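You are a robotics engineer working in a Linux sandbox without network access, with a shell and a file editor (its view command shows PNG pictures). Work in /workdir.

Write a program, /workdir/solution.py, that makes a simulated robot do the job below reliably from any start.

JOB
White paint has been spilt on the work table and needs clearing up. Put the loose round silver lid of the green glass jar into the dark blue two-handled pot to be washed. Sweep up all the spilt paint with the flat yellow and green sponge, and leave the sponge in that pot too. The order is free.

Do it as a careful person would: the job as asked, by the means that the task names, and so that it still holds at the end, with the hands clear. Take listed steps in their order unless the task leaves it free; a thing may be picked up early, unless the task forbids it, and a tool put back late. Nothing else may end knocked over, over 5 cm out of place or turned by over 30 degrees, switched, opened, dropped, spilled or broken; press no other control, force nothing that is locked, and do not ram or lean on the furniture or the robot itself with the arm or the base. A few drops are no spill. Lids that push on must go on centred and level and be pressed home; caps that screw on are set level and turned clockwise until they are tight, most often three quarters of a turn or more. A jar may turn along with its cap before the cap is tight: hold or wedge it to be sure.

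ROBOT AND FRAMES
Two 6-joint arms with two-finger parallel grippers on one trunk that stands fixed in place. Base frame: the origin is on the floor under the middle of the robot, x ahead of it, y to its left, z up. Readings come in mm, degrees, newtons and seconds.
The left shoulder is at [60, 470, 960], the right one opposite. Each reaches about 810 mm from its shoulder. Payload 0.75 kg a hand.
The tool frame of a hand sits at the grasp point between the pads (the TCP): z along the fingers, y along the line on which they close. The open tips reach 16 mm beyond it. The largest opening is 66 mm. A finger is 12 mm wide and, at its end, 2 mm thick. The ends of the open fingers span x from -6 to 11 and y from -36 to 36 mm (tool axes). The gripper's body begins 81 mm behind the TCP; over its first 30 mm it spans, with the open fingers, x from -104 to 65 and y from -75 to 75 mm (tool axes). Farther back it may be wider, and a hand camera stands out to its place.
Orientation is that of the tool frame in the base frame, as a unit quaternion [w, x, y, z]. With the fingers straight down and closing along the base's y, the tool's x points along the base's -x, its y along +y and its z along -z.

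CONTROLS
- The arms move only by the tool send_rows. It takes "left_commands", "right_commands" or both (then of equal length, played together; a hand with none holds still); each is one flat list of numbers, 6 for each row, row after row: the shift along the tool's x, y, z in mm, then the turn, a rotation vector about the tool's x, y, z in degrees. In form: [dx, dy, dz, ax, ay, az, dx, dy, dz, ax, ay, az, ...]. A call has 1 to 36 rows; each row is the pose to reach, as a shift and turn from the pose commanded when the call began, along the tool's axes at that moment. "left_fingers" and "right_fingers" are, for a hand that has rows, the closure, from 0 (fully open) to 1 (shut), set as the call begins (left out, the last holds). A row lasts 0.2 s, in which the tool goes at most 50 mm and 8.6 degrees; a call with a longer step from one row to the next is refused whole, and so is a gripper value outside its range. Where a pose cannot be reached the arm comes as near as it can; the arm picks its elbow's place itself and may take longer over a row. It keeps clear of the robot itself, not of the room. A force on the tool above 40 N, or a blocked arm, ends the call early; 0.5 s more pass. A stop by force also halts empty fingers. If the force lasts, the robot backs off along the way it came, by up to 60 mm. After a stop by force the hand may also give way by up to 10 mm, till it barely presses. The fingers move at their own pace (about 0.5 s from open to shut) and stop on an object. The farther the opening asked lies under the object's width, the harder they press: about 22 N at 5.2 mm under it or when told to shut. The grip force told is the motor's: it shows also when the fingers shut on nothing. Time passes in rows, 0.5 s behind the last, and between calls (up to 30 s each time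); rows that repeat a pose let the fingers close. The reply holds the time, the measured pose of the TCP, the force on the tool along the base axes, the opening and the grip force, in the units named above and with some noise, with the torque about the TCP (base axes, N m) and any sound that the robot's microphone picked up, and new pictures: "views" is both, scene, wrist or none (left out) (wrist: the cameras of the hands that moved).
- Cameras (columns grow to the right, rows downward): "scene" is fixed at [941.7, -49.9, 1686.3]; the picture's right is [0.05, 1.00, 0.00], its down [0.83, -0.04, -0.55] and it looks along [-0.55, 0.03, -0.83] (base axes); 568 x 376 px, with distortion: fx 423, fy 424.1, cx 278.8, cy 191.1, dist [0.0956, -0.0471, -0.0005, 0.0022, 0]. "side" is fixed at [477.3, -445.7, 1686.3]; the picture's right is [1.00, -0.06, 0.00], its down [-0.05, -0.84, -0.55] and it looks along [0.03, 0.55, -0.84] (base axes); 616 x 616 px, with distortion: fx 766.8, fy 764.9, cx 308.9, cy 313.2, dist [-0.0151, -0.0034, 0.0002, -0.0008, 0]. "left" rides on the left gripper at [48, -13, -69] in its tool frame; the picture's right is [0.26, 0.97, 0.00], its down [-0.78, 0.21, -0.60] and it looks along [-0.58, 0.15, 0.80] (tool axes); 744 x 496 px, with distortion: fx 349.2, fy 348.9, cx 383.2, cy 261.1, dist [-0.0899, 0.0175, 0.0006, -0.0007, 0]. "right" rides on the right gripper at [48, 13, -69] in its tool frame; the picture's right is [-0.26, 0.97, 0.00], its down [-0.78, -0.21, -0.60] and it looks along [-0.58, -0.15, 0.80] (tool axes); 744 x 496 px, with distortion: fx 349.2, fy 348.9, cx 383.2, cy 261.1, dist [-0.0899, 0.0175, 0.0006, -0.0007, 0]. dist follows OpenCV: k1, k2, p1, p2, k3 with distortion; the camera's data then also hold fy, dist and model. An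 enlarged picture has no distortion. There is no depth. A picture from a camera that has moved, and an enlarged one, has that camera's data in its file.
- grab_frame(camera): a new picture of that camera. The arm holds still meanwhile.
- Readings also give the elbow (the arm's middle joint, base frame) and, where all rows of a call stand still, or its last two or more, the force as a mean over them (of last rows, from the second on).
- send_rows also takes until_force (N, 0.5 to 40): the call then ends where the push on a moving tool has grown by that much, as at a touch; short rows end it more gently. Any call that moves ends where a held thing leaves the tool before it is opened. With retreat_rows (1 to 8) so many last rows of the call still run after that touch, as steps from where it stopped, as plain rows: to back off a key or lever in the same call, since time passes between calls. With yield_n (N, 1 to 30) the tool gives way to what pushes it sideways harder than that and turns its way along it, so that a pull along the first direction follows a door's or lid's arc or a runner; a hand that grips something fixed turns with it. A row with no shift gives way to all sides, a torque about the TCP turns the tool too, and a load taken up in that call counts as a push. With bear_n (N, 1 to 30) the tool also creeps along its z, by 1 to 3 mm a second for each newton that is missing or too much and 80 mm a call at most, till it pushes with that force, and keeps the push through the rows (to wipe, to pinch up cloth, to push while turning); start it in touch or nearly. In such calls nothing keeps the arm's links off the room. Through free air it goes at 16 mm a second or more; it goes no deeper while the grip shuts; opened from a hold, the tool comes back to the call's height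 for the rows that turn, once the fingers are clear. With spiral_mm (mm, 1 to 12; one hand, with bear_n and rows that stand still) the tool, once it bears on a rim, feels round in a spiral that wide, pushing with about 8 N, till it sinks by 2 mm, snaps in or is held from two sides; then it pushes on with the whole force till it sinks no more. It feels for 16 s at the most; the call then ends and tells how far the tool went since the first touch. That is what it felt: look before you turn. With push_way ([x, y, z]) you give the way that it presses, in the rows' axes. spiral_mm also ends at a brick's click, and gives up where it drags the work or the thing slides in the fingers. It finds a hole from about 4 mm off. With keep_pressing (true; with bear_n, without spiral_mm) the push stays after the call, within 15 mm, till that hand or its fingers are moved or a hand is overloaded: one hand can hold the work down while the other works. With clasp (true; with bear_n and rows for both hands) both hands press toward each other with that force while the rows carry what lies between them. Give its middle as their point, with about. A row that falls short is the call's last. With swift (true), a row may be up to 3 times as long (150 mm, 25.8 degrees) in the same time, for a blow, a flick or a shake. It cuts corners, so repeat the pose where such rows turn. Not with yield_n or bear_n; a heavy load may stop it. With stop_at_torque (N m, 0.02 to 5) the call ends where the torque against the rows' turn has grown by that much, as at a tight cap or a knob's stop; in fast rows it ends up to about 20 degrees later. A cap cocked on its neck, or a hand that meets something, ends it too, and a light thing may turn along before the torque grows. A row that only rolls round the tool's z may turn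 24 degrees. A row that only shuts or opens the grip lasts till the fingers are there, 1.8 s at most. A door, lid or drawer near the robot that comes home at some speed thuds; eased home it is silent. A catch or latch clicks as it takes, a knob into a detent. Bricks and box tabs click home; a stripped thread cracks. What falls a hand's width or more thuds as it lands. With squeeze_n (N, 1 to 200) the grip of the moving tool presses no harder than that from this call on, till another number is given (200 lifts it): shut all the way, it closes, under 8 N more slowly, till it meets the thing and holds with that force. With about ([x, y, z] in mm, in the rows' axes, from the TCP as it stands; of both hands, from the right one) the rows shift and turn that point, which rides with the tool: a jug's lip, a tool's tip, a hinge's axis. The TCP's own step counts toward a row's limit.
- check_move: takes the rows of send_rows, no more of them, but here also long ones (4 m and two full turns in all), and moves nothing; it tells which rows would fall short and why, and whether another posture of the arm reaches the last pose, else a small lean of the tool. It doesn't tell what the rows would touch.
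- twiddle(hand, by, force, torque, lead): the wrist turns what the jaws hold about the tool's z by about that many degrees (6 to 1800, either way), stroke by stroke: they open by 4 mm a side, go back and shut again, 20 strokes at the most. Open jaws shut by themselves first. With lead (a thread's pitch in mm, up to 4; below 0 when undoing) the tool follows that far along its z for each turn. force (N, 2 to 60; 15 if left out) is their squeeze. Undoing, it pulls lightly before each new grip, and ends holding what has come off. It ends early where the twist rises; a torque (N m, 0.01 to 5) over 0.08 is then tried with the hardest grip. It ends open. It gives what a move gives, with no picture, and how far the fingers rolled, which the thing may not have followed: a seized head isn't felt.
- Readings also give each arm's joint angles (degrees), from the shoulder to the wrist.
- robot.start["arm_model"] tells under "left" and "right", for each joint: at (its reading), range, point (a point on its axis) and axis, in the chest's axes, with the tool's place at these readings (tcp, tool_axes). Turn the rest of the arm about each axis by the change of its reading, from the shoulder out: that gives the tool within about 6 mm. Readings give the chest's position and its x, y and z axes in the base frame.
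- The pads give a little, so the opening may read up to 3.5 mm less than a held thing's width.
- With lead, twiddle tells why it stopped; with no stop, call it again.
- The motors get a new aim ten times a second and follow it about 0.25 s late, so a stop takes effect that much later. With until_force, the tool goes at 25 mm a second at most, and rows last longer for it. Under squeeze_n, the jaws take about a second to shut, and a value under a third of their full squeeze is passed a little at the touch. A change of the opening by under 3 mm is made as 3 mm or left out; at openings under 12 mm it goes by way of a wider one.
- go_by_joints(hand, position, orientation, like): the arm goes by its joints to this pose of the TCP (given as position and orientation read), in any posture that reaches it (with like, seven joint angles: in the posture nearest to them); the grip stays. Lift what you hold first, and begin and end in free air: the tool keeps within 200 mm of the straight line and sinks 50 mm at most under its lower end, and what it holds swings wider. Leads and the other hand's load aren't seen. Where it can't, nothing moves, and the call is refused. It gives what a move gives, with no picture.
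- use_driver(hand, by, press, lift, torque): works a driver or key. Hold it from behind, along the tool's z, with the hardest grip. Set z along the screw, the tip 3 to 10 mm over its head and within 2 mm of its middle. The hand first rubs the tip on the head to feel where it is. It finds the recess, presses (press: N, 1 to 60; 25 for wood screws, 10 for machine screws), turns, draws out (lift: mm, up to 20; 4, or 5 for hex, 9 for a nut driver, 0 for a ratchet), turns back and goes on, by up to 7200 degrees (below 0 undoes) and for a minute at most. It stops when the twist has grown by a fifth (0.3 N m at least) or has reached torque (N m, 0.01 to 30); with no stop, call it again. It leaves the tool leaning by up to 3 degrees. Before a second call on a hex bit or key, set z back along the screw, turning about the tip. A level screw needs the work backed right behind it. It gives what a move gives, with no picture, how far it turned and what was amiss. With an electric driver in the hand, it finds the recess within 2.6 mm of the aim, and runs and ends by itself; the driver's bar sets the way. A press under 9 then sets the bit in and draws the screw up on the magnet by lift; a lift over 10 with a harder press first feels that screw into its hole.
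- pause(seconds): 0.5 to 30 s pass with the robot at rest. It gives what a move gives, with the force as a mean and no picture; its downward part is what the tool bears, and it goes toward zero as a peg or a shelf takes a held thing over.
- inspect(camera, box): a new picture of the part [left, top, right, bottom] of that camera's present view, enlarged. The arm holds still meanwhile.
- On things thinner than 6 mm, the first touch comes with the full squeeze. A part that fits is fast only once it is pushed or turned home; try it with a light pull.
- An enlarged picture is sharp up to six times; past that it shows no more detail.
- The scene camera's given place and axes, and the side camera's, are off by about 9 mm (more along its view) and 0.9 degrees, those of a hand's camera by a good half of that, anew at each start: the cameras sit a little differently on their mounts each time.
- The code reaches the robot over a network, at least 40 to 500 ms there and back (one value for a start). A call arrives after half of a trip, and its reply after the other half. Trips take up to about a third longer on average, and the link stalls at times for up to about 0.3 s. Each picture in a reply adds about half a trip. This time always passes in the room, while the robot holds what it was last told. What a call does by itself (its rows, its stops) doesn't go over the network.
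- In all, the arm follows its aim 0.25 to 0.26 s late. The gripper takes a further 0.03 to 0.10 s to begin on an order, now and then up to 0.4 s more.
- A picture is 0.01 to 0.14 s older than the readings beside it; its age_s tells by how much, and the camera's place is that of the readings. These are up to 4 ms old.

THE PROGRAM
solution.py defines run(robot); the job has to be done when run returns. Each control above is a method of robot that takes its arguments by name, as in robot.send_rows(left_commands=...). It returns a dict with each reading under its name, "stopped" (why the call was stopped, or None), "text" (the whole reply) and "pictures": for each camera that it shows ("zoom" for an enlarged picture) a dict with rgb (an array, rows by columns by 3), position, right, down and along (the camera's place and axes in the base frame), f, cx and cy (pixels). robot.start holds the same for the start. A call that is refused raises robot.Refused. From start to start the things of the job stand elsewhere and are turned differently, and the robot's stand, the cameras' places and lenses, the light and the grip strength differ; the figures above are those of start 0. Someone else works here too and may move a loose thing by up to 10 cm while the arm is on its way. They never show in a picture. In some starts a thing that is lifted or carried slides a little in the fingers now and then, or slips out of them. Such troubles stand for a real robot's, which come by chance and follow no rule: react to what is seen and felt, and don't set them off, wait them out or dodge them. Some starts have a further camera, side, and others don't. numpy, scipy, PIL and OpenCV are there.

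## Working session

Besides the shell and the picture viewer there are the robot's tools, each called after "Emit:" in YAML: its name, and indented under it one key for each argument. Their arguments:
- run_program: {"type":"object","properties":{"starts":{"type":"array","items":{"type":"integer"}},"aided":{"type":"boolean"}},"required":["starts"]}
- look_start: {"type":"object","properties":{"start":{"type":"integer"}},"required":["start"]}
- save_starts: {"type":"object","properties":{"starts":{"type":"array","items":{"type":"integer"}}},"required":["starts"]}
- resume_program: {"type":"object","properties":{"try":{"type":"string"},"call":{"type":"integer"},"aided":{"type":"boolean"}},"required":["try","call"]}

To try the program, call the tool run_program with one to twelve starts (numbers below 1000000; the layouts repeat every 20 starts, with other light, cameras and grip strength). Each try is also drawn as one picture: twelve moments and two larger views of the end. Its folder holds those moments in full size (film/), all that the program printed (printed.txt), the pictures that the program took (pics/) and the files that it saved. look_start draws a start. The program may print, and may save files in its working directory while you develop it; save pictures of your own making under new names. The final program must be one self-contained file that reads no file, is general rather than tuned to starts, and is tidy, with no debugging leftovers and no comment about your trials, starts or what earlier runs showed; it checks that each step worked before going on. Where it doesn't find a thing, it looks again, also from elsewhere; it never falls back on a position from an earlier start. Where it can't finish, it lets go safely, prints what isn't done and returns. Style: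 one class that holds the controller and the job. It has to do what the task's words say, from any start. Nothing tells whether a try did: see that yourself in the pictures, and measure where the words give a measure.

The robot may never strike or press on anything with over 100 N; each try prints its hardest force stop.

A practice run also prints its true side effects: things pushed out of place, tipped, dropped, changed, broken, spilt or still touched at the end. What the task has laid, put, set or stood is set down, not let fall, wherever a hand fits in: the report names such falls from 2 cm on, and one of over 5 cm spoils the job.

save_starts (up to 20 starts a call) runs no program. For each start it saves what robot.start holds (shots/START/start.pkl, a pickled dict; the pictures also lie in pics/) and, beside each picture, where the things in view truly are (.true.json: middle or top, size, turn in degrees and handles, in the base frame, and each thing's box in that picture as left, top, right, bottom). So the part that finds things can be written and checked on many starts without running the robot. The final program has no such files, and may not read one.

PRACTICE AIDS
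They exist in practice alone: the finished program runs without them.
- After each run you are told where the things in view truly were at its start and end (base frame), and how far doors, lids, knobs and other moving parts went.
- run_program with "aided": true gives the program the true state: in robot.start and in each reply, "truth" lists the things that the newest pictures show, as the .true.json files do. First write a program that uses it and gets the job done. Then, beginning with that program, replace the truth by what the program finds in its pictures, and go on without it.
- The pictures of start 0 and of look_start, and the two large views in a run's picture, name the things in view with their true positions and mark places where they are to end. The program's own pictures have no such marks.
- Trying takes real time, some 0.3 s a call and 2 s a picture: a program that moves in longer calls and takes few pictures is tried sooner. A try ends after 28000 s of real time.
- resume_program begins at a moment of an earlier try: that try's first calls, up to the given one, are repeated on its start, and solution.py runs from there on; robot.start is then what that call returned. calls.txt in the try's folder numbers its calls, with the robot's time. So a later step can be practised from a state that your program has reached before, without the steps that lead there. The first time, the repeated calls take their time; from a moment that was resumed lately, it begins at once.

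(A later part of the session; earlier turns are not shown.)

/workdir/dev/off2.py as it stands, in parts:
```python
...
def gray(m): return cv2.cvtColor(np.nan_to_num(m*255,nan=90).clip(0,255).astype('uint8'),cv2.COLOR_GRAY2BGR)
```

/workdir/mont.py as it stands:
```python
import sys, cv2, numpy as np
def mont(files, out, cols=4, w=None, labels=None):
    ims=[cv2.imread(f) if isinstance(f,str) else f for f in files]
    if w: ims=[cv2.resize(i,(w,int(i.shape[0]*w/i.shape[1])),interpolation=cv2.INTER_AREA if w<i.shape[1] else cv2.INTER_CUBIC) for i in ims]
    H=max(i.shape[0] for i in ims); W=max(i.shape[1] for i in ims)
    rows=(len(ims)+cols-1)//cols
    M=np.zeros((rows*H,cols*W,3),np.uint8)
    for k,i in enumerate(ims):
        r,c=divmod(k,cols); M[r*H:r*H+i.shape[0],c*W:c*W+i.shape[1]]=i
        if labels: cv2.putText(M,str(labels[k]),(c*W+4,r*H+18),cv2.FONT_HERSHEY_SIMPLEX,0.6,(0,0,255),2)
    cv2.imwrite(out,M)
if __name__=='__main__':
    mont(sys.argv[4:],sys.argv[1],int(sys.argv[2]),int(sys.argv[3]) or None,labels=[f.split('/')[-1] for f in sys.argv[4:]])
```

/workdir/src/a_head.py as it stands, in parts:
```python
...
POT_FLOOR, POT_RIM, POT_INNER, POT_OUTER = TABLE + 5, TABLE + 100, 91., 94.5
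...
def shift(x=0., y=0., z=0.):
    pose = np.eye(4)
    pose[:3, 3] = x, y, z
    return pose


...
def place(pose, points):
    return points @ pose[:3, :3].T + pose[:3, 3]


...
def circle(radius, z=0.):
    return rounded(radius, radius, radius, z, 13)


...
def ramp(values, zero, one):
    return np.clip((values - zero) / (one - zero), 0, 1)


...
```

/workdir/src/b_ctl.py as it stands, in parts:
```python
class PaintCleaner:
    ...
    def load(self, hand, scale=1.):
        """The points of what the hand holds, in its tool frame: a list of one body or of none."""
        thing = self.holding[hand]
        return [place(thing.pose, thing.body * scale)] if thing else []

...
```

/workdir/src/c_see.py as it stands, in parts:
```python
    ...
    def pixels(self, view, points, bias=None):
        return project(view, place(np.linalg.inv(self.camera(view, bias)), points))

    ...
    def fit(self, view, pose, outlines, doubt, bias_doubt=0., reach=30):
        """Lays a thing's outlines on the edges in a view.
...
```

```bash
cd /workdir; cat src/f_lid.py src/g_pot.py src/h_job.py src/z_run.py dev/dbg.py dev/off2.py dev/ed.py
```

```text
    # ---- The lid

    def pick_lid(self):
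        hand = 'left'
        lid = self.locate(hand, 'lid', self.spot_lid, self.fit_lid)
        heading = bearing(lid[:3, 3] - SHOULDER[hand])

        def grasp(turn, tilt, back=0.):
            return (lid @ shift(z=back / 2 - LID_HEIGHT / 2) @ pointing(heading + turn, tilt)
                    @ shift(-3, 0, -12.5 - back))

        way = min(product(range(-60, 61, 10), range(5, 46, 5)), key=lambda way: (
            self.awkwardness(hand, [grasp(*way, back) for back in (0, 35)])
            + abs(way[0]) / 30 + abs(way[1] - 35) / 10))
        self.travel(hand, grasp(*way, 35))
        view = self.look(hand)
        lid = self.settle_on(view, self.spot_lid(view), self.fit_lid, bias_doubt=.7)
        if lid is None or np.linalg.norm(step_between(self.pose(hand), grasp(*way, 35))[:3]) > 15:
            raise RuntimeError('the lid is not where it was')
        self.move(hand, grasp(*way, 20), grasp(*way), pace=8.)
        if abs(self.pose(hand)[2, 3] - grasp(*way)[2, 3]) > 2:
            self.move(hand, grasp(*way), pace=4.)
        held = np.linalg.solve(self.pose(hand), lid)
        self.set_fingers(hand, 0.)
        if abs(self.reading[hand + '_grip_width'] - 2 * LID_RADIUS) > 6:
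            raise RuntimeError('the fingers missed the lid')
        self.take_on(hand, 'lid', LID_BODY, shift(y=-held[1, 3]) @ held)
        self.lift(hand, 30)


    # ---- The pot

    def handle_grasp(self, way, back=0.):
        """A hand with the bar of the near handle between its fingertips."""
        tilt, lean, roll = way
        return (self.pot @ shift(-HANDLE_REACH, lean / 5, HANDLE_HEIGHT - POT_RIM) @ pointing(0, tilt, lean, roll)
                @ shift(-3, 0, -5 - back))

    def slide_pot(self, hand, goal):
        """Slides the pot by its near handle until its middle is at the goal."""
        slide = shift(*goal - self.pot[:2, 3])

        def cost(way):
            poses = [self.handle_grasp(way, 45), self.handle_grasp(way), slide @ self.handle_grasp(way)]
            return self.stretch(hand, poses) + np.hypot(*way[:2]) / 10 + abs(arm_joints(hand, poses[1])[5]) / 50

        way = min(product(range(0, 61, 5), range(-40, 41, 5), (90, -90)), key=cost)
        say('way', way)
        self.set_fingers(hand, 34.)
        self.travel(hand, self.handle_grasp(way, 45))
        self.confirm_pot(hand)
        self.move(hand, self.handle_grasp(way), pace=8.)
        self.set_fingers(hand, 0.)
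        if not self.grips_something(hand):
            raise RuntimeError('the fingers missed the handle')
        self.move(hand, slide @ self.pose(hand), pace=6.)
        self.pot = slide @ self.pot
        self.let_go(hand, 34.)
        self.move(hand, self.pose(hand) @ shift(z=-45), pace=10.)
        self.let_go(hand)
        self.find_pot(hand)

    def draw_pot_near(self, hand, lid=None):
        """Slides the pot to where the left hand reaches its floor, as far as the lid and the jar allow."""
        start = self.pot[:2, 3]

        def cost(goal):
            way = np.linspace(start, goal, 8)[1:]
            crowding = sum(max(0, POT_OUTER + room - np.linalg.norm(way - thing[:2, 3], axis=1).min())
                           for thing, room in ((lid, LID_RADIUS + 25), (self.jar, JAR_RADIUS + 35)) if thing is not None)
            beyond = max(0, np.linalg.norm(goal - SHOULDER['left'][:2]) - NEAR_ENOUGH)
            return beyond + 5 * crowding + np.linalg.norm(goal - start) / 4

        goal = np.array(min(product(np.arange(TABLE_FRONT + 55, WORK_BACK - 50, 5), start[1] + np.arange(0, 250, 5)),
                            key=lambda goal: cost(np.array(goal))))
        if cost(start) - cost(goal) < 12:
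            return
        if hand == 'right':
            self.travel('left', self.rest_pose('left'))
            self.find_pot(hand)
        if self.pot_home is None:
            self.pot_home = self.pot[:2, 3]
        self.slide_pot(hand, goal)
        if hand == 'right':
            self.travel(hand, self.rest_pose(hand))
            self.find_pot()

    def confirm_pot(self, hand):
        """Corrects the pot's place from the part of its rim that a hand close by sees."""
        pot = self.settle_on(self.look(hand), self.pot, self.fit_pot, doubt=4., bias_doubt=.5, reach=20)
        if pot is None or np.linalg.norm(pot[:3, 3] - self.pot[:3, 3]) > 12:
            raise RuntimeError('the pot is not where it was')
        self.pot = pot

    def sinking_room(self, points, margin=7.):
        """How far points can sink till they touch the pot's floor or come near its rim, a handle or the table."""
        x, y, _ = np.abs(place(np.linalg.inv(self.pot), points)).T
        radius = np.hypot(x, y)
        floors = np.select([radius < POT_INNER - margin, radius < POT_OUTER + margin,
                            (x < HANDLE_REACH + 4 + margin) & (y < HANDLE_HALF_WIDTH + 4 + margin)],
                           [POT_FLOOR, POT_RIM + margin, HANDLE_HEIGHT + 4 + margin], TABLE + margin)
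        return (points[:, 2] - floors).min()

    def lowest_release(self, hand, opening, most_lean):
        """The pose that brings what the hand holds lowest into the pot."""
        [load] = self.load(hand)
        shape = self.shape(hand, opening)
        frame = shift(*self.pot[:3, 3]) @ spin(z=bearing(self.pot[:3, 3] - SHOULDER[hand]))

        def release(way):
            pose = frame @ shift(*way[:2]) @ pointing(*way[2:])
            return shift(z=-self.sinking_room(place(pose, shape))) @ pose

        def cost(way):
            pose = release(way)
            points = place(pose, load)
            crowding = max(0, np.linalg.norm(points[:, :2] - self.pot[:2, 3], axis=1).max() - POT_INNER + 12)
            if self.lid_in_pot is not None:
                lid = place(self.pot, self.lid_in_pot)
                crowding += max(0, LID_RADIUS + 5 - np.linalg.norm(points[:, :2] - lid[:2], axis=1).min()) / 10
            return points[:, 2].mean() + 5 * crowding + self.stretch(hand, [pose]) + np.hypot(way[2], way[4]) / 10

        bounds = [(-60, 60), (-60, 60), (-45, 45), (10, 65), (-most_lean, most_lean)]
        return release(differential_evolution(cost, bounds, seed=0, maxiter=80, tol=0, polish=False).x)

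    def set_into_pot(self, opening, most_lean):
        """Sets what the left hand holds down in the pot; returns its place there, in the pot's frame."""
        hand = 'left'
        thing = self.holding[hand]
        release = self.lowest_release(hand, opening, most_lean)
        self.travel(hand, hoisted(hand, release, 125))
        self.confirm_pot(hand)
        release = self.lowest_release(hand, opening, most_lean)
        self.move(hand, *[hoisted(hand, release, height) for height in (110, 55, 15)], pace=12.)
        self.move(hand, release, pace=4.)
        self.look(hand)
        spot = place(np.linalg.inv(self.pot) @ self.pose(hand), self.load(hand)[0]).mean(0)
        say('release', thing.name, spot + [0, 0, 960], 'reach %.0f' % self.reach(hand, release))
        say('truth',[(t['centre'],t.get('tilt')) for t in self.reading.get('truth',[]) if t['name'] in (thing.name,'jar '+thing.name)], place(self.pot,spot))
        self.let_go(hand, opening)
        self.look(hand)
        self.move(hand, *[hoisted(hand, release, height) for height in (55, 125)], pace=12.)
        self.let_go(hand)
        return spot

    # ---- The job

    def put_lid_in_pot(self):
        self.find_pot()
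        if not self.holding['left']:
            self.draw_pot_near('left', self.locate('left', 'lid', self.spot_lid, self.fit_lid))
            self.pick_lid()
        self.draw_pot_near('right')
        self.lid_in_pot = self.set_into_pot(OPEN, 25.)
        self.find_pot()

    def clear_up_paint(self):
        if self.paint is None:
            self.paint = self.find_paint()
        if not self.holding['right']:
            self.pick_sponge()
        clean_looks = 0
        for _ in range(9):
            self.wipe(self.paint)
            drops = self.paint_left(330. + 50 * clean_looks)
            say('drops', len(drops), self.paint.min(0), self.paint.max(0))
            clean_looks = 0 if len(drops) else clean_looks + 1
            if clean_looks == 2:
                return
            self.paint = np.vstack([self.paint, drops])
        raise RuntimeError('drops of paint are left')

    def put_sponge_in_pot(self):
        self.find_pot()
        if not self.holding['left']:
            if not self.holding['right']:
                self.pick_sponge()
            self.draw_pot_near('left')
            self.hand_over()
        self.draw_pot_near('right')
        self.set_into_pot(50., 1.)
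        self.find_pot()

    def put_pot_back(self):
        if self.pot_home is not None:
            self.slide_pot('left', self.pot_home)

    def back_off(self):
        for hand in SHOULDER:
            if not self.holding[hand]:
                self.let_go(hand)
            self.lift(hand, max(0, JAR_TOP + 60 - self.pose(hand)[2, 3]))

    def do_job(self):
        steps = {'the lid is not in the pot': self.put_lid_in_pot,
                 'the paint is not all swept up': self.clear_up_paint,
                 'the sponge is not in the pot': self.put_sponge_in_pot,
                 'the pot is not back in its place': self.put_pot_back}
        for lack, step in steps.items():
            for _ in range(3):
                try:
                    step()
                    break
                except (RuntimeError, self.robot.Refused) as trouble:
                    print(f'Trying again: {trouble}')
                    say('TROUBLE', trouble)
                    self.back_off()
            else:
                print(f'Not done: {lack}.')
                return
        for hand in SHOULDER:
            self.travel(hand, self.rest_pose(hand))


def run(robot):
    PaintCleaner(robot).do_job()

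# ======== dev harness
import pickle as _pk, time as _tm
np.set_printoptions(suppress=True, precision=1, linewidth=220)
_T=open('dbg.txt','w'); _LOG=[]; _N=[0]
def say(*a): print(*a,file=_T,flush=True)
def _wrap(name):
    def deco(f):
        orig=getattr(PaintCleaner,name); setattr(PaintCleaner,name,lambda s,*a,**k: f(orig,s,*a,**k))
    return deco
def _desc(T): return np.r_[T[:3,3],Rotation.from_matrix(T[:3,:3]).as_rotvec(degrees=True)]
def _hd(T): return np.r_[T[:3,3],Rotation.from_matrix(T[:3,:3]@np.diag([-1,1,-1.])).as_euler('ZYX',degrees=True)*[1,-1,1]]
@_wrap('move')
def _(o,s,h,*g,**k):
    try: return o(s,h,*g,**k)
    finally:
        p=s.pose(h); r=s.reading
        say('%5.0f'%r['time'],h[0],'to',_hd(g[-1]).round(),'e',p[:3,3]-g[-1][:3,3],'%.1f'%np.linalg.norm(step_between(p,g[-1])[3:]),'Fz',r[h+'_wrist_force'][2],'w',r[h+'_grip_width'],r[h+'_finger_force'])
@_wrap('send')
def _(o,s,h,rows,closure=None,**k):
    try: return o(s,h,rows,closure,**k)
    finally:
        r=s.reading; extra=[l[:110] for l in r['text'].split('\n') if not l.startswith(('left_','right_','chest','time','truth')) and 'allow a turn' not in l and 'picture' not in l and len(l)<400 and l.strip()]
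        if closure is not None or extra: say('%5.0f'%r['time'],h[0],'send',closure if closure is None else round(66*(1-closure)),'w',r[h+'_grip_width'],r[h+'_finger_force'],*extra[:2])
@_wrap('make_view')
def _(o,s,pic,hand=None):
    v=o(s,pic,hand)
    if not _LOG or _LOG[-1]['pic'] is not pic:
        _LOG.append(dict(pic=pic,hand=hand,reading={k:x for k,x in s.reading.items() if k!='pictures'}))
    _LOG[-1].update(bias={h:b.copy() for h,b in s.bias.items()},mount=dict(s.mount),pot=s.pot,holding=dict(s.holding),more=dict(jar=s.jar,paint=s.paint,wood_colours={h:list(x) for h,x in s.wood_colours.items()}))
    v.n=len(_LOG)-1; v.img=np.ascontiguousarray(pic['rgb'][:,:,::-1]); cv2.imwrite('v%02d.jpg'%v.n,v.img); return v
@_wrap('fit')
def _(o,s,v,pose,outl,*a,**k):
    P,b,q=o(s,v,pose,outl,*a,**k); say('      fit v%02d'%v.n,_desc(P),'d',P[:3,3]-pose[:3,3],'bias',b[2:5],'q %.2f'%q)
    for body,_,us in outl:
        pts,_=silhouette(body,s.pixels(v,place(P,body),b))
        if us: pts=pts[us(pts)]
        for x in s.pixels(v,place(P,pts),b): cv2.circle(v.img,tuple(np.round(x).astype(int).tolist()),1,(0,0,255),-1)
    cv2.imwrite('v%02d.jpg'%v.n,v.img); return P,b,q
@_wrap('best_match')
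def _(o,s,*a,**k):
    r=o(s,*a,**k); say('      match',r[0],r[1],'%.2f'%r[2]); return r
_run=run
def run(robot):
    try: _run(robot)
    finally: _pk.dump(_LOG,open('log.pkl','wb'))
import traceback as _tb
_run2=run
def run(robot):
    try: _run2(robot)
    except Exception as e: print('EXC',repr(e),[(f.name,f.lineno) for f in _tb.extract_tb(e.__traceback__) if f.name not in('_','<lambda>')][2:])
import sys,time,pickle,glob; sys.path.insert(0,'/workdir')
exec(''.join(open(f).read() for f in ['/workdir/src/a_head.py','/workdir/src/a2_const.py']+sorted(glob.glob('/workdir/src/[b-y]_*.py'))))
from mont import mont
np.set_printoptions(suppress=True, precision=1, linewidth=200)
ST=pickle.load(open('/workdir/shots/0/start.pkl','rb'))
def load(run): return pickle.load(open('/workdir/runs/%s/log.pkl'%run,'rb'))
def at(e):
    c=PaintCleaner(SimpleNamespace(start=ST)); c.reading=e['reading']; c.bias={h:b.copy() for h,b in e['bias'].items()}; c.mount=e['mount']; c.pot=e['pot']; c.holding=e['holding']
    for k,v in e.get('more',{}).items(): setattr(c,k,v)
    return c,c.make_view(e['pic'],e['hand'])
def truth(e,name): return ([t for t in e['reading'].get('truth',[]) if t['name']==name]+[None])[0]
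def gray(m): return cv2.cvtColor(np.nan_to_num(m*255,nan=90).clip(0,255).astype('uint8'),cv2.COLOR_GRAY2BGR)
def sub(f,a,b):
    f='/workdir/src/'+f; s=open(f).read(); assert s.count(a)==1,(f,a,s.count(a)); open(f,'w').write(s.replace(a,b))
def cut(f,a,b,new):
    f='/workdir/src/'+f; s=open(f).read(); i=s.index(a); j=s.index(b,i) if b else len(s); open(f,'w').write(s[:i]+new+s[j:])
```

```bash
cd /workdir; ls runs | tail -12; ls runs/020_start21 runs/020_start30; cat runs/020_start21/dbg.txt | cut -c1-170 | tail -70
```

```text
016_start33
016_start34
017_start21
017_start27
017_start30
018_start21
018_start27
018_start30
019_start21
019_start30
020_start21
020_start30
runs/020_start21:
calls.txt
dbg.txt
film
film.png
log.pkl
pics
printed.txt
solution.py
v00.jpg
v01.jpg
v02.jpg
v03.jpg
v04.jpg
v05.jpg
v06.jpg
v07.jpg
v08.jpg
v09.jpg
v10.jpg
v11.jpg
v12.jpg
v13.jpg
v14.jpg
v15.jpg
v16.jpg
v17.jpg
v18.jpg
v19.jpg

runs/020_start30:
calls.txt
dbg.txt
film
film.png
log.pkl
pics
printed.txt
solution.py
v00.jpg
v01.jpg
v02.jpg
v03.jpg
v04.jpg
v05.jpg
v06.jpg
v07.jpg
v08.jpg
v09.jpg
v10.jpg
v11.jpg
v12.jpg
v13.jpg
v14.jpg
v15.jpg
v16.jpg
v17.jpg
v18.jpg
v19.jpg
v20.jpg
v21.jpg
v22.jpg
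v23.jpg
v24.jpg
v25.jpg
v26.jpg
v27.jpg
v28.jpg
v29.jpg
v30.jpg
v31.jpg
v32.jpg
v33.jpg
v34.jpg
v35.jpg
v36.jpg
v37.jpg
v38.jpg
v39.jpg
v40.jpg
v41.jpg
v42.jpg
v43.jpg
v44.jpg
v45.jpg
      match [662.  86.] 0 0.81
    7 l to [ 521.  132. 1067.  -37.   26.   -0.] e [  0.1   0.5 -14. ] 1.8 Fz -9.8 w 66.0 0.1
      match [660.  66.] 0 0.74
      fit v01 [652.3  72.5 960.    0.    0.    0. ] d [-7.7  6.5  0. ] bias [-3.7  0.1  0.6] q 0.92
   12 l to [ 554.  295. 1059.  -21.   14.    0.] e [ 1.1 -0.9 -1.7] 0.4 Fz -10.3 w 66.0 0.0
      match [590. 238.] 0 0.98
      match [762. 342.] 0 0.66
   16 l to [569. 264. 990. -24.  10.   0.] e [-1.   0.6  0.3] 0.4 Fz -5.3 w 66.0 0.0
      match [590. 236.] 0 0.98
      fit v03 [589.5 228.8 875.    0.    0.    0. ] d [-0.5 -7.2  0. ] bias [-4.6 -1.7  0.8] q 1.00
way (15, -15, 90)
   20 l send 34 w 34.0 0.1
   24 l to [508.  80. 995. -94.  14.  16.] e [-1.7  0.4 -1.1] 0.5 Fz -5.6 w 34.0 0.2
      fit v04 [650.7  72.4 960.    0.    0.    0. ] d [-1.5 -0.1  0. ] bias [-3.6 -0.6  0.7] q 0.98
   28 l to [517.  68. 953. -94.  14.  16.] e [-0.6 -2.1 -2.1] 0.4 Fz 7.5 w 34.0 0.1
   29 l send 0 w 9.4 33.0
   33 l to [456.  72. 952. -94.  14.  16.] e [1.9 3.  0.6] 0.1 Fz -2.4 w 9.4 33.2
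   34 l send 34 w 34.5 0.1
   37 l to [445.  85. 994. -94.  14.  16.] e [-1.2 -0.9 -5.5] 0.6 Fz -8.8 w 34.5 0.1
   38 l send 66 w 66.0 0.0
   42 l to [ 466.  119. 1070.  -42.   18.    0.] e [-0.4 -0.7 -0.4] 0.4 Fz -11.3 w 66.0 0.0
      match [592.  78.] 0 0.89
      fit v05 [588.2  78.3 960.    0.    0.    0. ] d [-3.8  0.3  0. ] bias [-1.4 -0.2  1.7] q 0.90
   47 l to [ 561.  293. 1062.  -21.   12.    0.] e [-0.1  0.9 -1.2] 0.7 Fz -11.8 w 66.0 0.1
      match [588. 236.] 0 0.94
      match [756. 340.] 0 0.69
   51 l to [571. 260. 991. -24.   8.  -0.] e [1.8 0.5 2.4] 0.5 Fz -1.2 w 66.0 0.0
      match [588. 234.] 0 0.95
      fit v07 [588.3 229.3 875.    0.    0.    0. ] d [ 0.3 -4.7  0. ] bias [-3.5 -1.1  1.6] q 1.00
   55 l to [568. 243. 926. -34.  35.  -0.] e [ 0.1 -1.1  1.3] 0.3 Fz -1.6 w 66.0 0.0
      match [586. 228.] 0 1.00
      fit v08 [586.1 228.  875.    0.    0.    0. ] d [ 0.1 -0.   0. ] bias [-2.6 -0.9  1. ] q 1.00
   58 l to [582. 231. 879. -34.  35.  -0.] e [ 0.   1.3 -1.8] 0.4 Fz 2.6 w 66.0 0.0
   60 l send 0 w 55.9 33.4
   62 l to [587. 230. 909. -35.  38.   1.] e [-0.4 -0.5 -2.2] 0.3 Fz -9.7 w 55.9 33.1
   68 l to [ 629.   81. 1019.  -61.   42.   29.] e [-0.3  1.  -3.3] 0.4 Fz -5.7 w 56.1 32.6
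      fit v09 [586.9  75.9 960.    0.    0.    2. ] d [-1.4 -2.4  0. ] bias [-2.2 -0.9  0.9] q 0.27
TROUBLE the pot is not where it was
   71 l to [ 627.   83. 1028.  -61.   43.   29.] e [ 0.2 -0.  -1.6] 0.7 Fz -2.7 w 55.9 32.7
   73 r send 66 w 66.0 0.1
   74 r to [ 276.  -89. 1147.    0.   -0.   -1.] e [0. 0. 0.] 0.0 Fz -1.1 w 66.0 0.1
   77 l to [ 465.  119. 1070.  -42.   18.    0.] e [-1.1 -0.5  0.8] 0.6 Fz 5.2 w 55.9 32.8
      match [626.  34.] 0 0.34
   81 l to [ 436.  146. 1128.  -42.   18.    0.] e [-1.6 -0.3 -0. ] 0.2 Fz 1.2 w 55.9 32.8
      match [716. 236.] 0 0.20
      match [600.  94.] 0 0.86
   85 l to [ 479.  132. 1071.  -41.   16.    0.] e [ 0.7  0.2 -2.6] 0.5 Fz -8.9 w 55.9 33.3
      match [634.  58.] 0 0.50
      fit v13 [592.4  79.6 960.    0.    0.    0. ] d [-41.6  21.6   0. ] bias [-1.1  0.1  1.2] q 0.73
   91 l to [ 633.   83. 1019.  -60.   43.   29.] e [ 0.3  0.  -1. ] 0.5 Fz -3.8 w 56.1 32.7
      fit v14 [589.2  79.5 960.    0.    0.    0. ] d [-3.2 -0.1  0. ] bias [-0.5  0.1  1.1] q 0.23
TROUBLE the pot is not where it was
   94 l to [ 632.   84. 1028.  -60.   43.   29.] e [ 1.3 -0.1  0.7] 0.5 Fz -0.7 w 55.9 32.9
   95 r send 66 w 66.0 0.1
   96 r to [ 276.  -89. 1147.    0.   -0.   -1.] e [0. 0. 0.] 0.0 Fz -0.8 w 66.0 0.1
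  100 l to [ 472.  118. 1071.  -42.   16.   -0.] e [-1.2  0.6  4.4] 0.8 Fz -9.2 w 55.9 33.1
      match [630.  34.] 0 0.27
  103 l to [ 440.  147. 1128.  -42.   18.    0.] e [ 0.1 -0.9 -1.4] 0.3 Fz 9.1 w 55.9 33.0
      match [720. 242.] 0 0.21
      match [600.  94.] 0 0.86
  107 l to [ 479.  132. 1071.  -41.   16.    0.] e [-0.9 -0.1 -2.1] 0.6 Fz -9.2 w 55.9 33.0
      match [632.  58.] 0 0.50
      fit v18 [591.2  79.1 960.    0.    0.    0. ] d [-40.8  21.1   0. ] bias [-1.1  0.   1.4] q 0.83
  114 l to [ 631.   82. 1019.  -60.   42.   28.] e [ 1.7 -1.5 -0.2] 0.3 Fz 1.5 w 55.9 33.1
      fit v19 [577.3  78.9 960.    0.    0.    0. ] d [-13.9  -0.1   0. ] bias [-7.5  0.2  1.3] q 0.31
TROUBLE the pot is not where it was
  117 l to [ 632.   82. 1028.  -60.   43.   28.] e [ 1.5  0.3 -6. ] 0.3 Fz -6.2 w 55.9 33.0
  118 r send 66 w 66.0 0.0
  120 r to [ 276.  -89. 1147.    0.   -0.   -1.] e [0. 0. 0.] 0.0 Fz -0.8 w 66.0 0.1
```

View /workdir/start0/pics/000_scene.png

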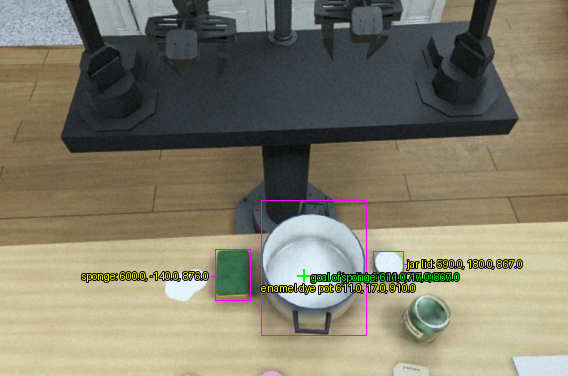

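```bash
cd /workdir; python3 mont.py view/a.png 3 600 runs/020_start21/v05.jpg runs/020_start21/v09.jpg runs/020_start21/v13.jpg runs/020_start30/v0[9].jpg runs/020_start30/v1[0-4].jpg; grep -n "fit\|release\|truth" runs/020_start30/dbg.txt | cut -c1-160
```

```text
4:      fit v01 [631.   8. 960.   0.   0.   0.] d [3. 2. 0.] bias [-2.   0.4 -0.7] q 0.94
10:      fit v03 [588.  181.7 875.    0.    0.    0. ] d [ 0.  -4.3  0. ] bias [-3.8 -0.4 -0.6] q 1.00
14:      fit v04 [629.9   8.2 960.    0.    0.   -2. ] d [-1.2  0.2  0. ] bias [-3.8  0.2 -1. ] q 0.81
23:      fit v05 [588.5  27.4 960.    0.    0.    0. ] d [-3.5 -0.6  0. ] bias [-1.8 -0.  -0.1] q 0.92
29:      fit v07 [588.1 181.7 875.    0.    0.    0. ] d [ 0.1 -4.3  0. ] bias [-2.9 -0.2 -0.5] q 1.00
32:      fit v08 [588.6 182.1 875.    0.    0.    0. ] d [ 2.6 -3.9  0. ] bias [-0.7 -0.2 -0.2] q 1.00
39:      fit v09 [590.6  19.4 960.    0.    0.    0. ] d [ 0.6 -2.6  0. ] bias [-0.7 -0.  -0.3] q 0.78
43:      fit v10 [594.   18.2 960.    0.    0.    0. ] d [ 3.4 -1.2  0. ] bias [-0.6  0.5 -0. ] q 0.85
52:      fit v11 [593.3  91.  960.    0.    0.    0. ] d [ 1.3 -1.   0. ] bias [0.2 0.1 0. ] q 0.73
61:      fit v15 [591.3 100.5 960.    0.    0.    0. ] d [-46.7  34.5   0. ] bias [-2.   0.8 -0.4] q 0.77
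63:      fit v16 [591.9 102.  960.    0.    0.   -2. ] d [0.6 1.4 0. ] bias [-1.3  0.8 -0.4] q 1.00
66:release lid [ 41.4 -26.6 875.6] reach 577
67:truth [([634.0, 71.0, 877.0], 10)] [632.3  74.  875.6]
73:      fit v19 [592. 100. 960.   0.   0.   0.] d [-2.  0.  0.] bias [-4.7  0.5 -0.9] q 0.93
79:      fit v22 [ 644.1 -144.9  876.     0.     0.    -1.8] d [8.1 3.1 0. ] bias [ 0.6  0.6 -1.7] q 0.98
81:      fit v23 [ 644.3 -147.3  876.     0.     0.    -2.2] d [ 0.1 -2.3  0. ] bias [ 0.7  0.5 -1.7] q 0.99
83:      fit v24 [ 643.6 -147.1  876.     0.     0.    -2.2] d [-0.6  0.2  0. ] bias [ 0.9  0.6 -1.6] q 0.98
85:      fit v25 [ 644.2 -145.7  876.     0.     0.    -2.5] d [0.6 1.4 0. ] bias [ 0.3  1.7 -1.9] q 0.99
87:      fit v26 [ 644.5 -144.1  876.     0.     0.    -5.3] d [0.3 1.6 0. ] bias [ 0.2  0.8 -1.5] q 0.99
89:      fit v27 [ 644.3 -144.   876.     0.     0.    -5.7] d [-0.2  0.1  0. ] bias [ 0.2  0.8 -1.3] q 0.98
99:      fit v30 [592.2 100.3 960.    0.    0.    0. ] d [ 0.2 -1.7  0. ] bias [-3.2  0.6 -0.7] q 0.92
108:      fit v33 [591.9  99.9 960.    0.    0.    0. ] d [-0.1 -0.1  0. ] bias [-5.1  0.5 -1.1] q 0.96
117:      fit v36 [591.9  99.7 960.    0.    0.    0. ] d [-2.1 -0.3  0. ] bias [-5.2  0.5 -0.9] q 0.94
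122:      fit v37 [592. 100. 960.   0.   0.   0.] d [-0.  2.  0.] bias [-4.8  0.6 -1. ] q 0.94
125:      fit v38 [ 596.4  -46.2 1012.6   29.2  -32.3   72.1] d [-3.4 -5.2  3.1] bias [-4.8  0.6 -1. ] q 0.86
127:      fit v39 [ 593.7  -44.1 1013.    29.2  -34.4   72.5] d [-6.5  1.7  0.8] bias [-4.8  0.6 -1. ] q 0.66
138:      fit v40 [597.  103.1 960.    0.    0.   -4. ] d [5.  3.1 0. ] bias [-2.5  1.  -1. ] q 0.80
141:release sponge [ 17.1  -1.4 905.7] reach 561
142:truth [([613.0, 91.0, 911.0], None)] [613.9 100.5 905.7]
148:      fit v43 [592.4  99.6 960.    0.    0.    0. ] d [-3.6 -0.4  0. ] bias [-5.   0.5 -1.1] q 0.95
152:      fit v44 [589.8 101.6 960.    0.    0.   -4. ] d [-2.6  2.   0. ] bias [-4.7  0.4 -1.3] q 0.80
161:      fit v45 [626.9  14.  960.    0.    0.    0. ] d [-3.1 -0.   0. ] bias [-4.7  0.3 -1. ] q 0.86
```

View /workdir/view/a.png

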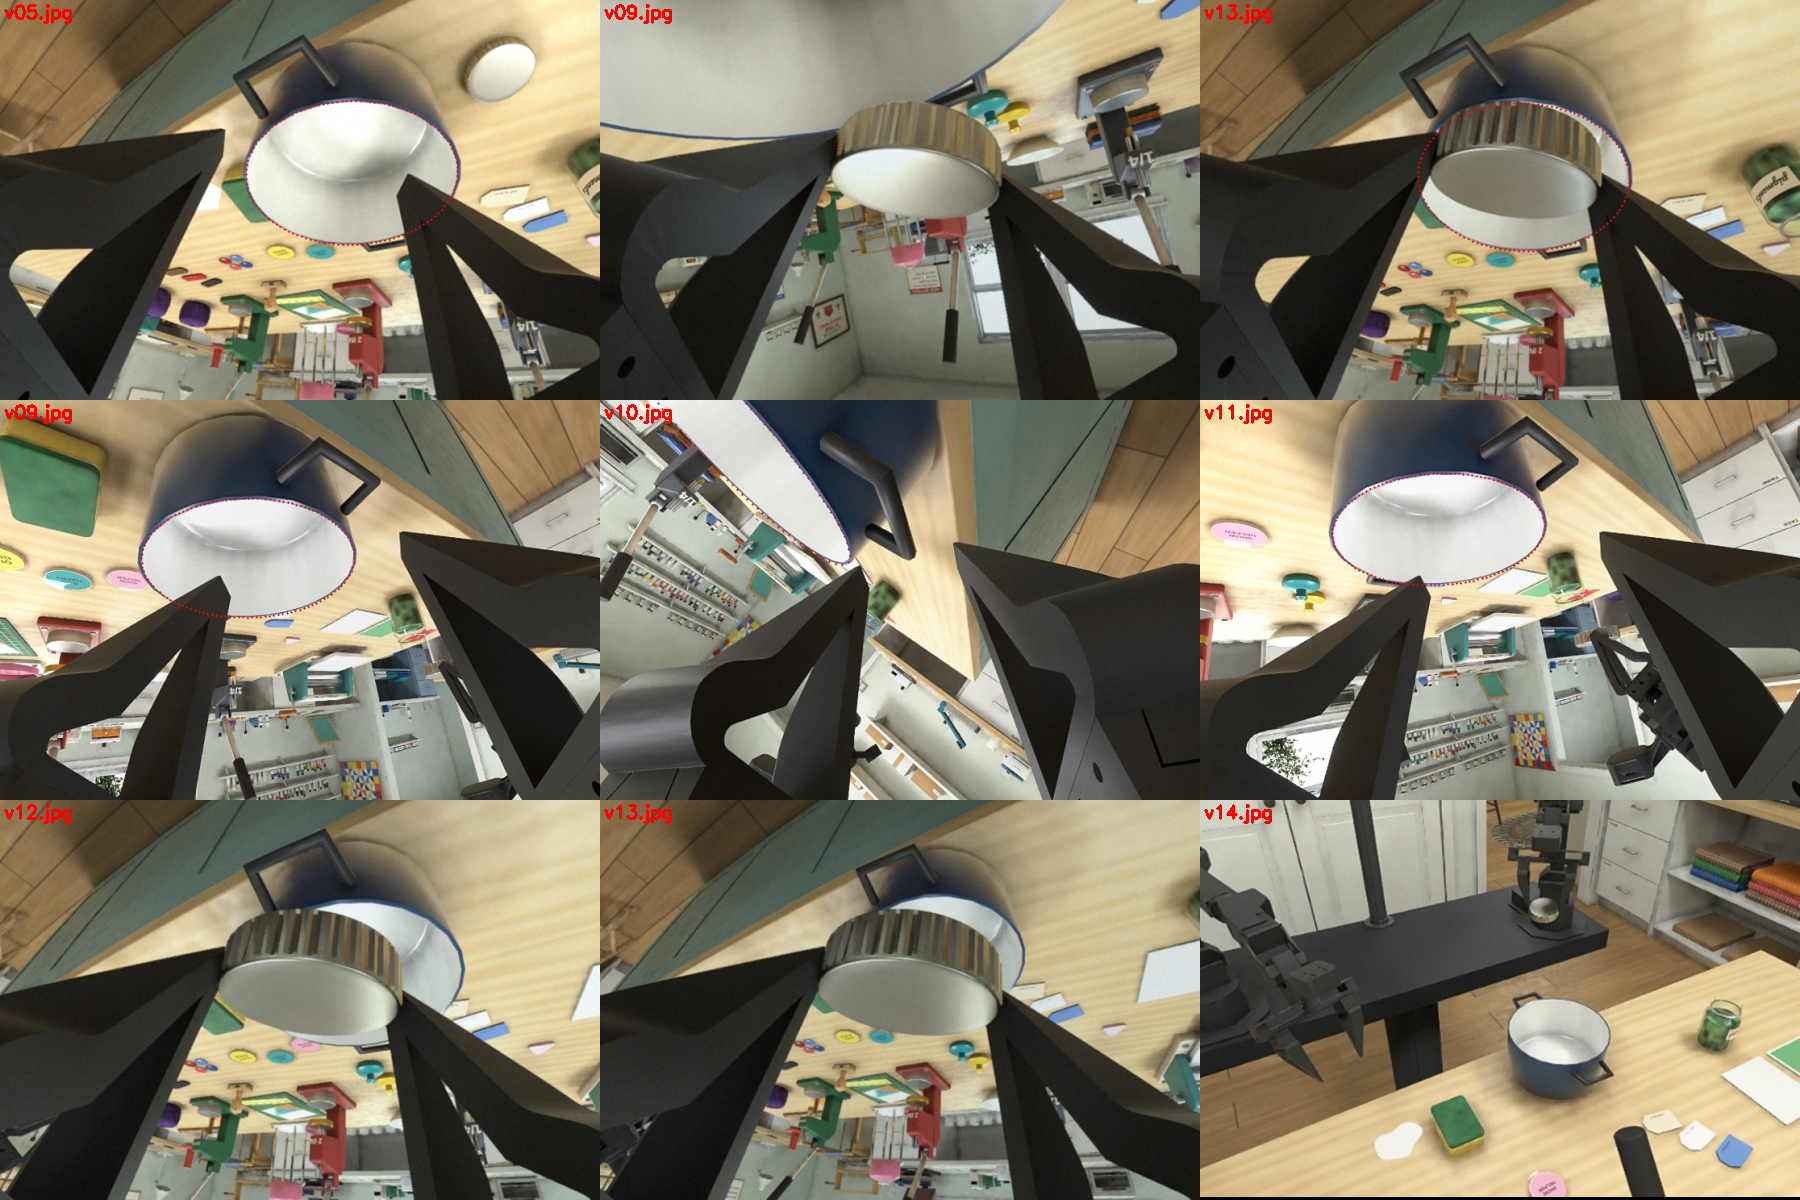

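```bash
cd /workdir; python3 mont.py view/a.png 3 600 runs/020_start30/v1[6-9].jpg runs/020_start30/v3[89].jpg runs/020_start30/v4[0-3].jpg runs/020_start30/v45.jpg runs/020_start30/v32.jpg
```

```text
(no output)
```

View /workdir/view/a.png

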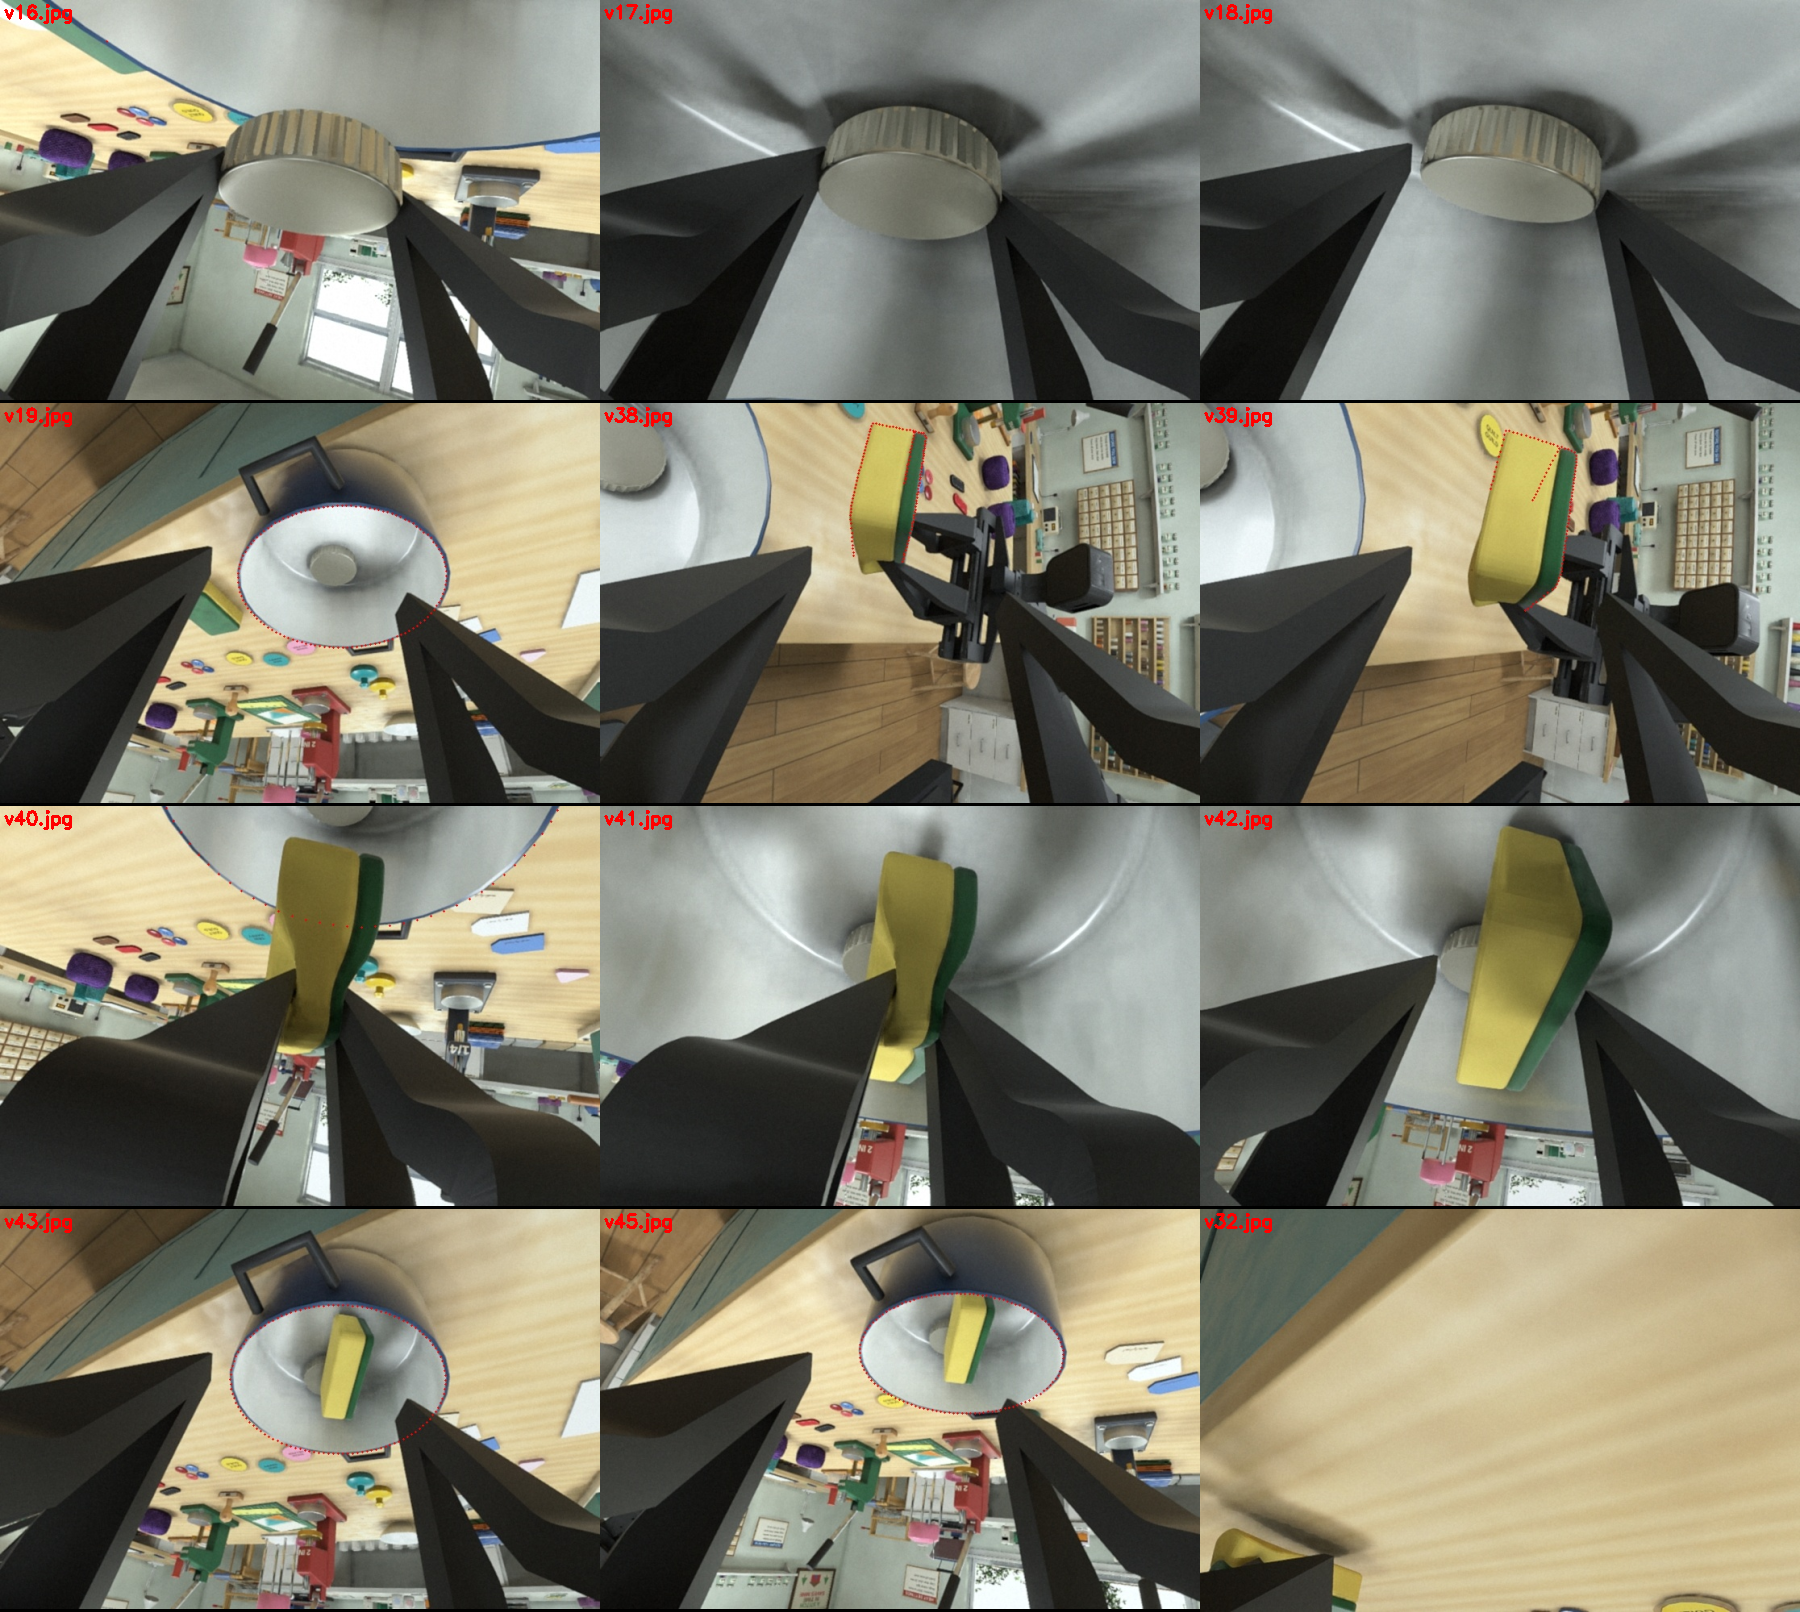

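```bash
cd /workdir; cat > dev/t_rim.py <<'E'
from dev.off2 import *
import re
def fitrim(c,v,img,pot,doubt,bd,reach):
    rim=(circle(POT_INNER+2),img,lambda p: np.linalg.norm(p,axis=1)>POT_INNER+1)
    return c.fit(v,pot,[rim],[doubt,doubt,0,0,0,0],bd,reach)
for run,ks in (('020_start21',[1,4,5,9,13,14,19]),('020_start30',[1,4,5,9,10,11,12,13,16,19,40,43,44,45])):
    l=load(run)
    for k in ks:
        c,v=at(l[k]); out=[]
        for img in (v.white, np.minimum(1,v.white+ramp(v.coolness,.5,0)), .5*v.white+ramp(v.coolness,.5,0)):
            res=[fitrim(c,v,img,shift(*d)@c.pot,10.,.5,40) for d in ((0,0),(10,0),(-10,0),(0,10),(0,-10))]
            P=np.array([r[0][:2,3] for r in res]); q=np.array([r[2] for r in res])
            out.append('%s sp %s q %.2f/%.2f'%(P[0],np.abs(P-P[0]).max(0),q[0],q.min()))
        print(run[-2:],k,' | '.join(out))
E
python3 -m dev.t_rim
```

```text
21 1 [651.9  72.6] sp [0.4 0.1] q 0.92/0.91 | [652.7  72.3] sp [0.1 0.1] q 0.57/0.57 | [652.9  72.3] sp [0. 0.] q 0.90/0.90
21 4 [650.3  72.8] sp [0.3 0.2] q 0.95/0.81 | [650.   73.5] sp [0.3 0.1] q 0.70/0.62 | [650.6  72.8] sp [0.2 0.1] q 0.98/0.83
21 5 [588.2  78.2] sp [0. 0.] q 0.92/0.92 | [589.1  78.2] sp [0. 0.] q 0.66/0.66 | [588.3  78.2] sp [0. 0.] q 0.94/0.94
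21 9 [586.7  75. ] sp [0.6 0.8] q 0.27/0.15 | [587.1  73.5] sp [ 1.6 14.7] q 0.12/0.00 | [586.4  75. ] sp [0.8 1.5] q 0.27/0.19
21 13 [593.1  78.7] sp [1.1 0.2] q 0.75/0.73 | [595.1  78.8] sp [1.7 0.4] q 0.21/0.21 | [593.4  78.8] sp [0.6 0.1] q 0.75/0.73
21 14 [588.8  79.1] sp [1.2 1.7] q 0.27/0.23 | [590.   73.4] sp [1.  2.6] q 0.16/0.16 | [587.9  79.1] sp [2.4 7.8] q 0.20/0.20
21 19 [574.1  80.9] sp [4.9 3.5] q 0.39/0.27 | [588.5  68.4] sp [3.1 2.5] q 0.32/0.31 | [584.8  71.5] sp [1.  0.4] q 0.60/0.52
30 1 [631.1   7.9] sp [0.1 0. ] q 0.94/0.94 | [615.3  16.8] sp [15.6  8.9] q 0.48/0.48 | [631.1   7.8] sp [0. 0.] q 0.93/0.93
30 4 [629.7   8.5] sp [7.9 5.5] q 0.82/0.75 | [629.9   8.4] sp [7.7 6.2] q 0.64/0.58 | [630.2   7.2] sp [0.3 0.3] q 0.90/0.87
30 5 [588.8  27.6] sp [0. 0.] q 0.89/0.89 | [589.7  27.7] sp [0. 0.] q 0.70/0.70 | [589.2  27.7] sp [0.1 0. ] q 0.91/0.90
30 9 [590.7  19.5] sp [0. 0.] q 0.79/0.79 | [590.8  20.3] sp [0. 0.] q 0.53/0.53 | [591.1  20.1] sp [0. 0.] q 0.85/0.85
30 10 [594.5  18.5] sp [0.6 0.7] q 0.87/0.85 | [587.9  13.4] sp [0.5 0.8] q 0.58/0.56 | [597.   19.9] sp [2.2 1. ] q 0.77/0.77
30 11 [593.2  91. ] sp [0. 0.] q 0.73/0.73 | [594.5  92.1] sp [0. 0.] q 0.50/0.50 | [593.7  91.3] sp [0. 0.] q 0.75/0.74
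30 12 [554.9  91. ] sp [20.1  5.3] q 0.47/0.38 | [588.2 119.3] sp [1.6 1.6] q 0.50/0.48 | [551.3  91. ] sp [14.7  2.4] q 0.43/0.43
30 13 [539.6 109.8] sp [34.6 85.8] q 0.22/0.06 | [677.3  92.1] sp [11.7 20.6] q 0.08/0.06 | [726.4 138.1] sp [182.5 109.9] q 0.17/0.12
30 16 [592.  102.2] sp [0.3 0.2] q 1.00/0.93 | [592.  102.2] sp [0.2 0.4] q 1.00/0.89 | [592.  102.2] sp [0.5 0.2] q 1.00/0.92
30 19 [591.9 100.1] sp [0. 0.] q 0.93/0.93 | [574.6 110. ] sp [0.  0.1] q 0.54/0.54 | [592.  100.1] sp [0. 0.] q 0.89/0.89
30 40 [597.3 103.5] sp [0.2 0.9] q 0.80/0.77 | [596.2 100. ] sp [0.5 0.2] q 0.33/0.32 | [598.5 105.5] sp [2.8 6.9] q 0.74/0.62
30 43 [592.5  99.8] sp [0. 0.] q 0.94/0.94 | [575.  108.3] sp [0.1 0.4] q 0.52/0.51 | [592.4  99.5] sp [0. 0.] q 0.85/0.85
30 44 [589.7 101.2] sp [0.2 0.9] q 0.82/0.78 | [587.4  94.2] sp [0.3 0.5] q 0.52/0.48 | [591.4  98.8] sp [0.5 0.3] q 0.85/0.85
30 45 [626.9  14. ] sp [0. 0.] q 0.85/0.85 | [588.2  37.4] sp [14.5  3.1] q 0.44/0.43 | [627.3  14.2] sp [0. 0.] q 0.89/0.88
```

```bash
cd /workdir; cat > dev/t_rim2.py <<'E'
from dev.off2 import *
ims=[]
for run,k in (('020_start21',9),('020_start21',19),('020_start30',16),('020_start30',40)):
    l=load(run); c,v=at(l[k])
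    img=np.ascontiguousarray(l[k]['pic']['rgb'][:,:,::-1]).copy()
    for x in c.pixels(v,place(c.pot,circle(93))): cv2.circle(img,tuple(np.round(x).astype(int).tolist()),2,(0,0,255),-1)
    ims.append(np.hstack([img,gray(v.white),gray(ramp(v.coolness,.5,0))]))
    print(v.wood if hasattr(v,'wood') else '', l[k]['pic']['rgb'][120:175:3,150].tolist())
cv2.imwrite('view/a.png',cv2.resize(np.vstack(ims),None,fx=.75,fy=.75,interpolation=cv2.INTER_AREA))
E
python3 -m dev.t_rim2
```

```text
 [[202, 202, 188], [203, 206, 190], [202, 204, 189], [201, 202, 188], [202, 202, 189], [201, 203, 190], [201, 202, 186], [199, 199, 185], [196, 198, 182], [200, 201, 186], [199, 199, 183], [199, 201, 186], [194, 195, 181], [196, 198, 183], [192, 194, 180], [195, 194, 181], [191, 195, 187], [62, 77, 97], [209, 196, 158]]
 [[201, 202, 187], [200, 202, 188], [199, 199, 184], [202, 203, 187], [202, 201, 187], [197, 199, 184], [196, 197, 184], [200, 200, 184], [195, 197, 180], [197, 198, 183], [196, 194, 181], [196, 195, 182], [103, 115, 127], [121, 121, 121], [220, 199, 149], [220, 199, 147], [217, 193, 142], [216, 197, 144], [223, 205, 155]]
 [[249, 232, 181], [249, 226, 176], [241, 226, 176], [247, 230, 182], [203, 184, 145], [121, 59, 49], [184, 92, 91], [226, 172, 144], [245, 223, 174], [241, 218, 169], [243, 222, 174], [245, 227, 180], [245, 226, 179], [237, 217, 171], [219, 198, 158], [57, 48, 32], [89, 89, 86], [189, 180, 151], [254, 235, 186]]
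 [[237, 221, 172], [240, 227, 181], [241, 227, 182], [234, 219, 172], [233, 215, 165], [232, 213, 162], [232, 216, 166], [238, 224, 176], [230, 209, 163], [227, 205, 157], [237, 219, 170], [238, 221, 173], [228, 208, 159], [233, 215, 167], [237, 219, 173], [221, 200, 156], [209, 189, 147], [205, 185, 150], [91, 25, 15]]
```

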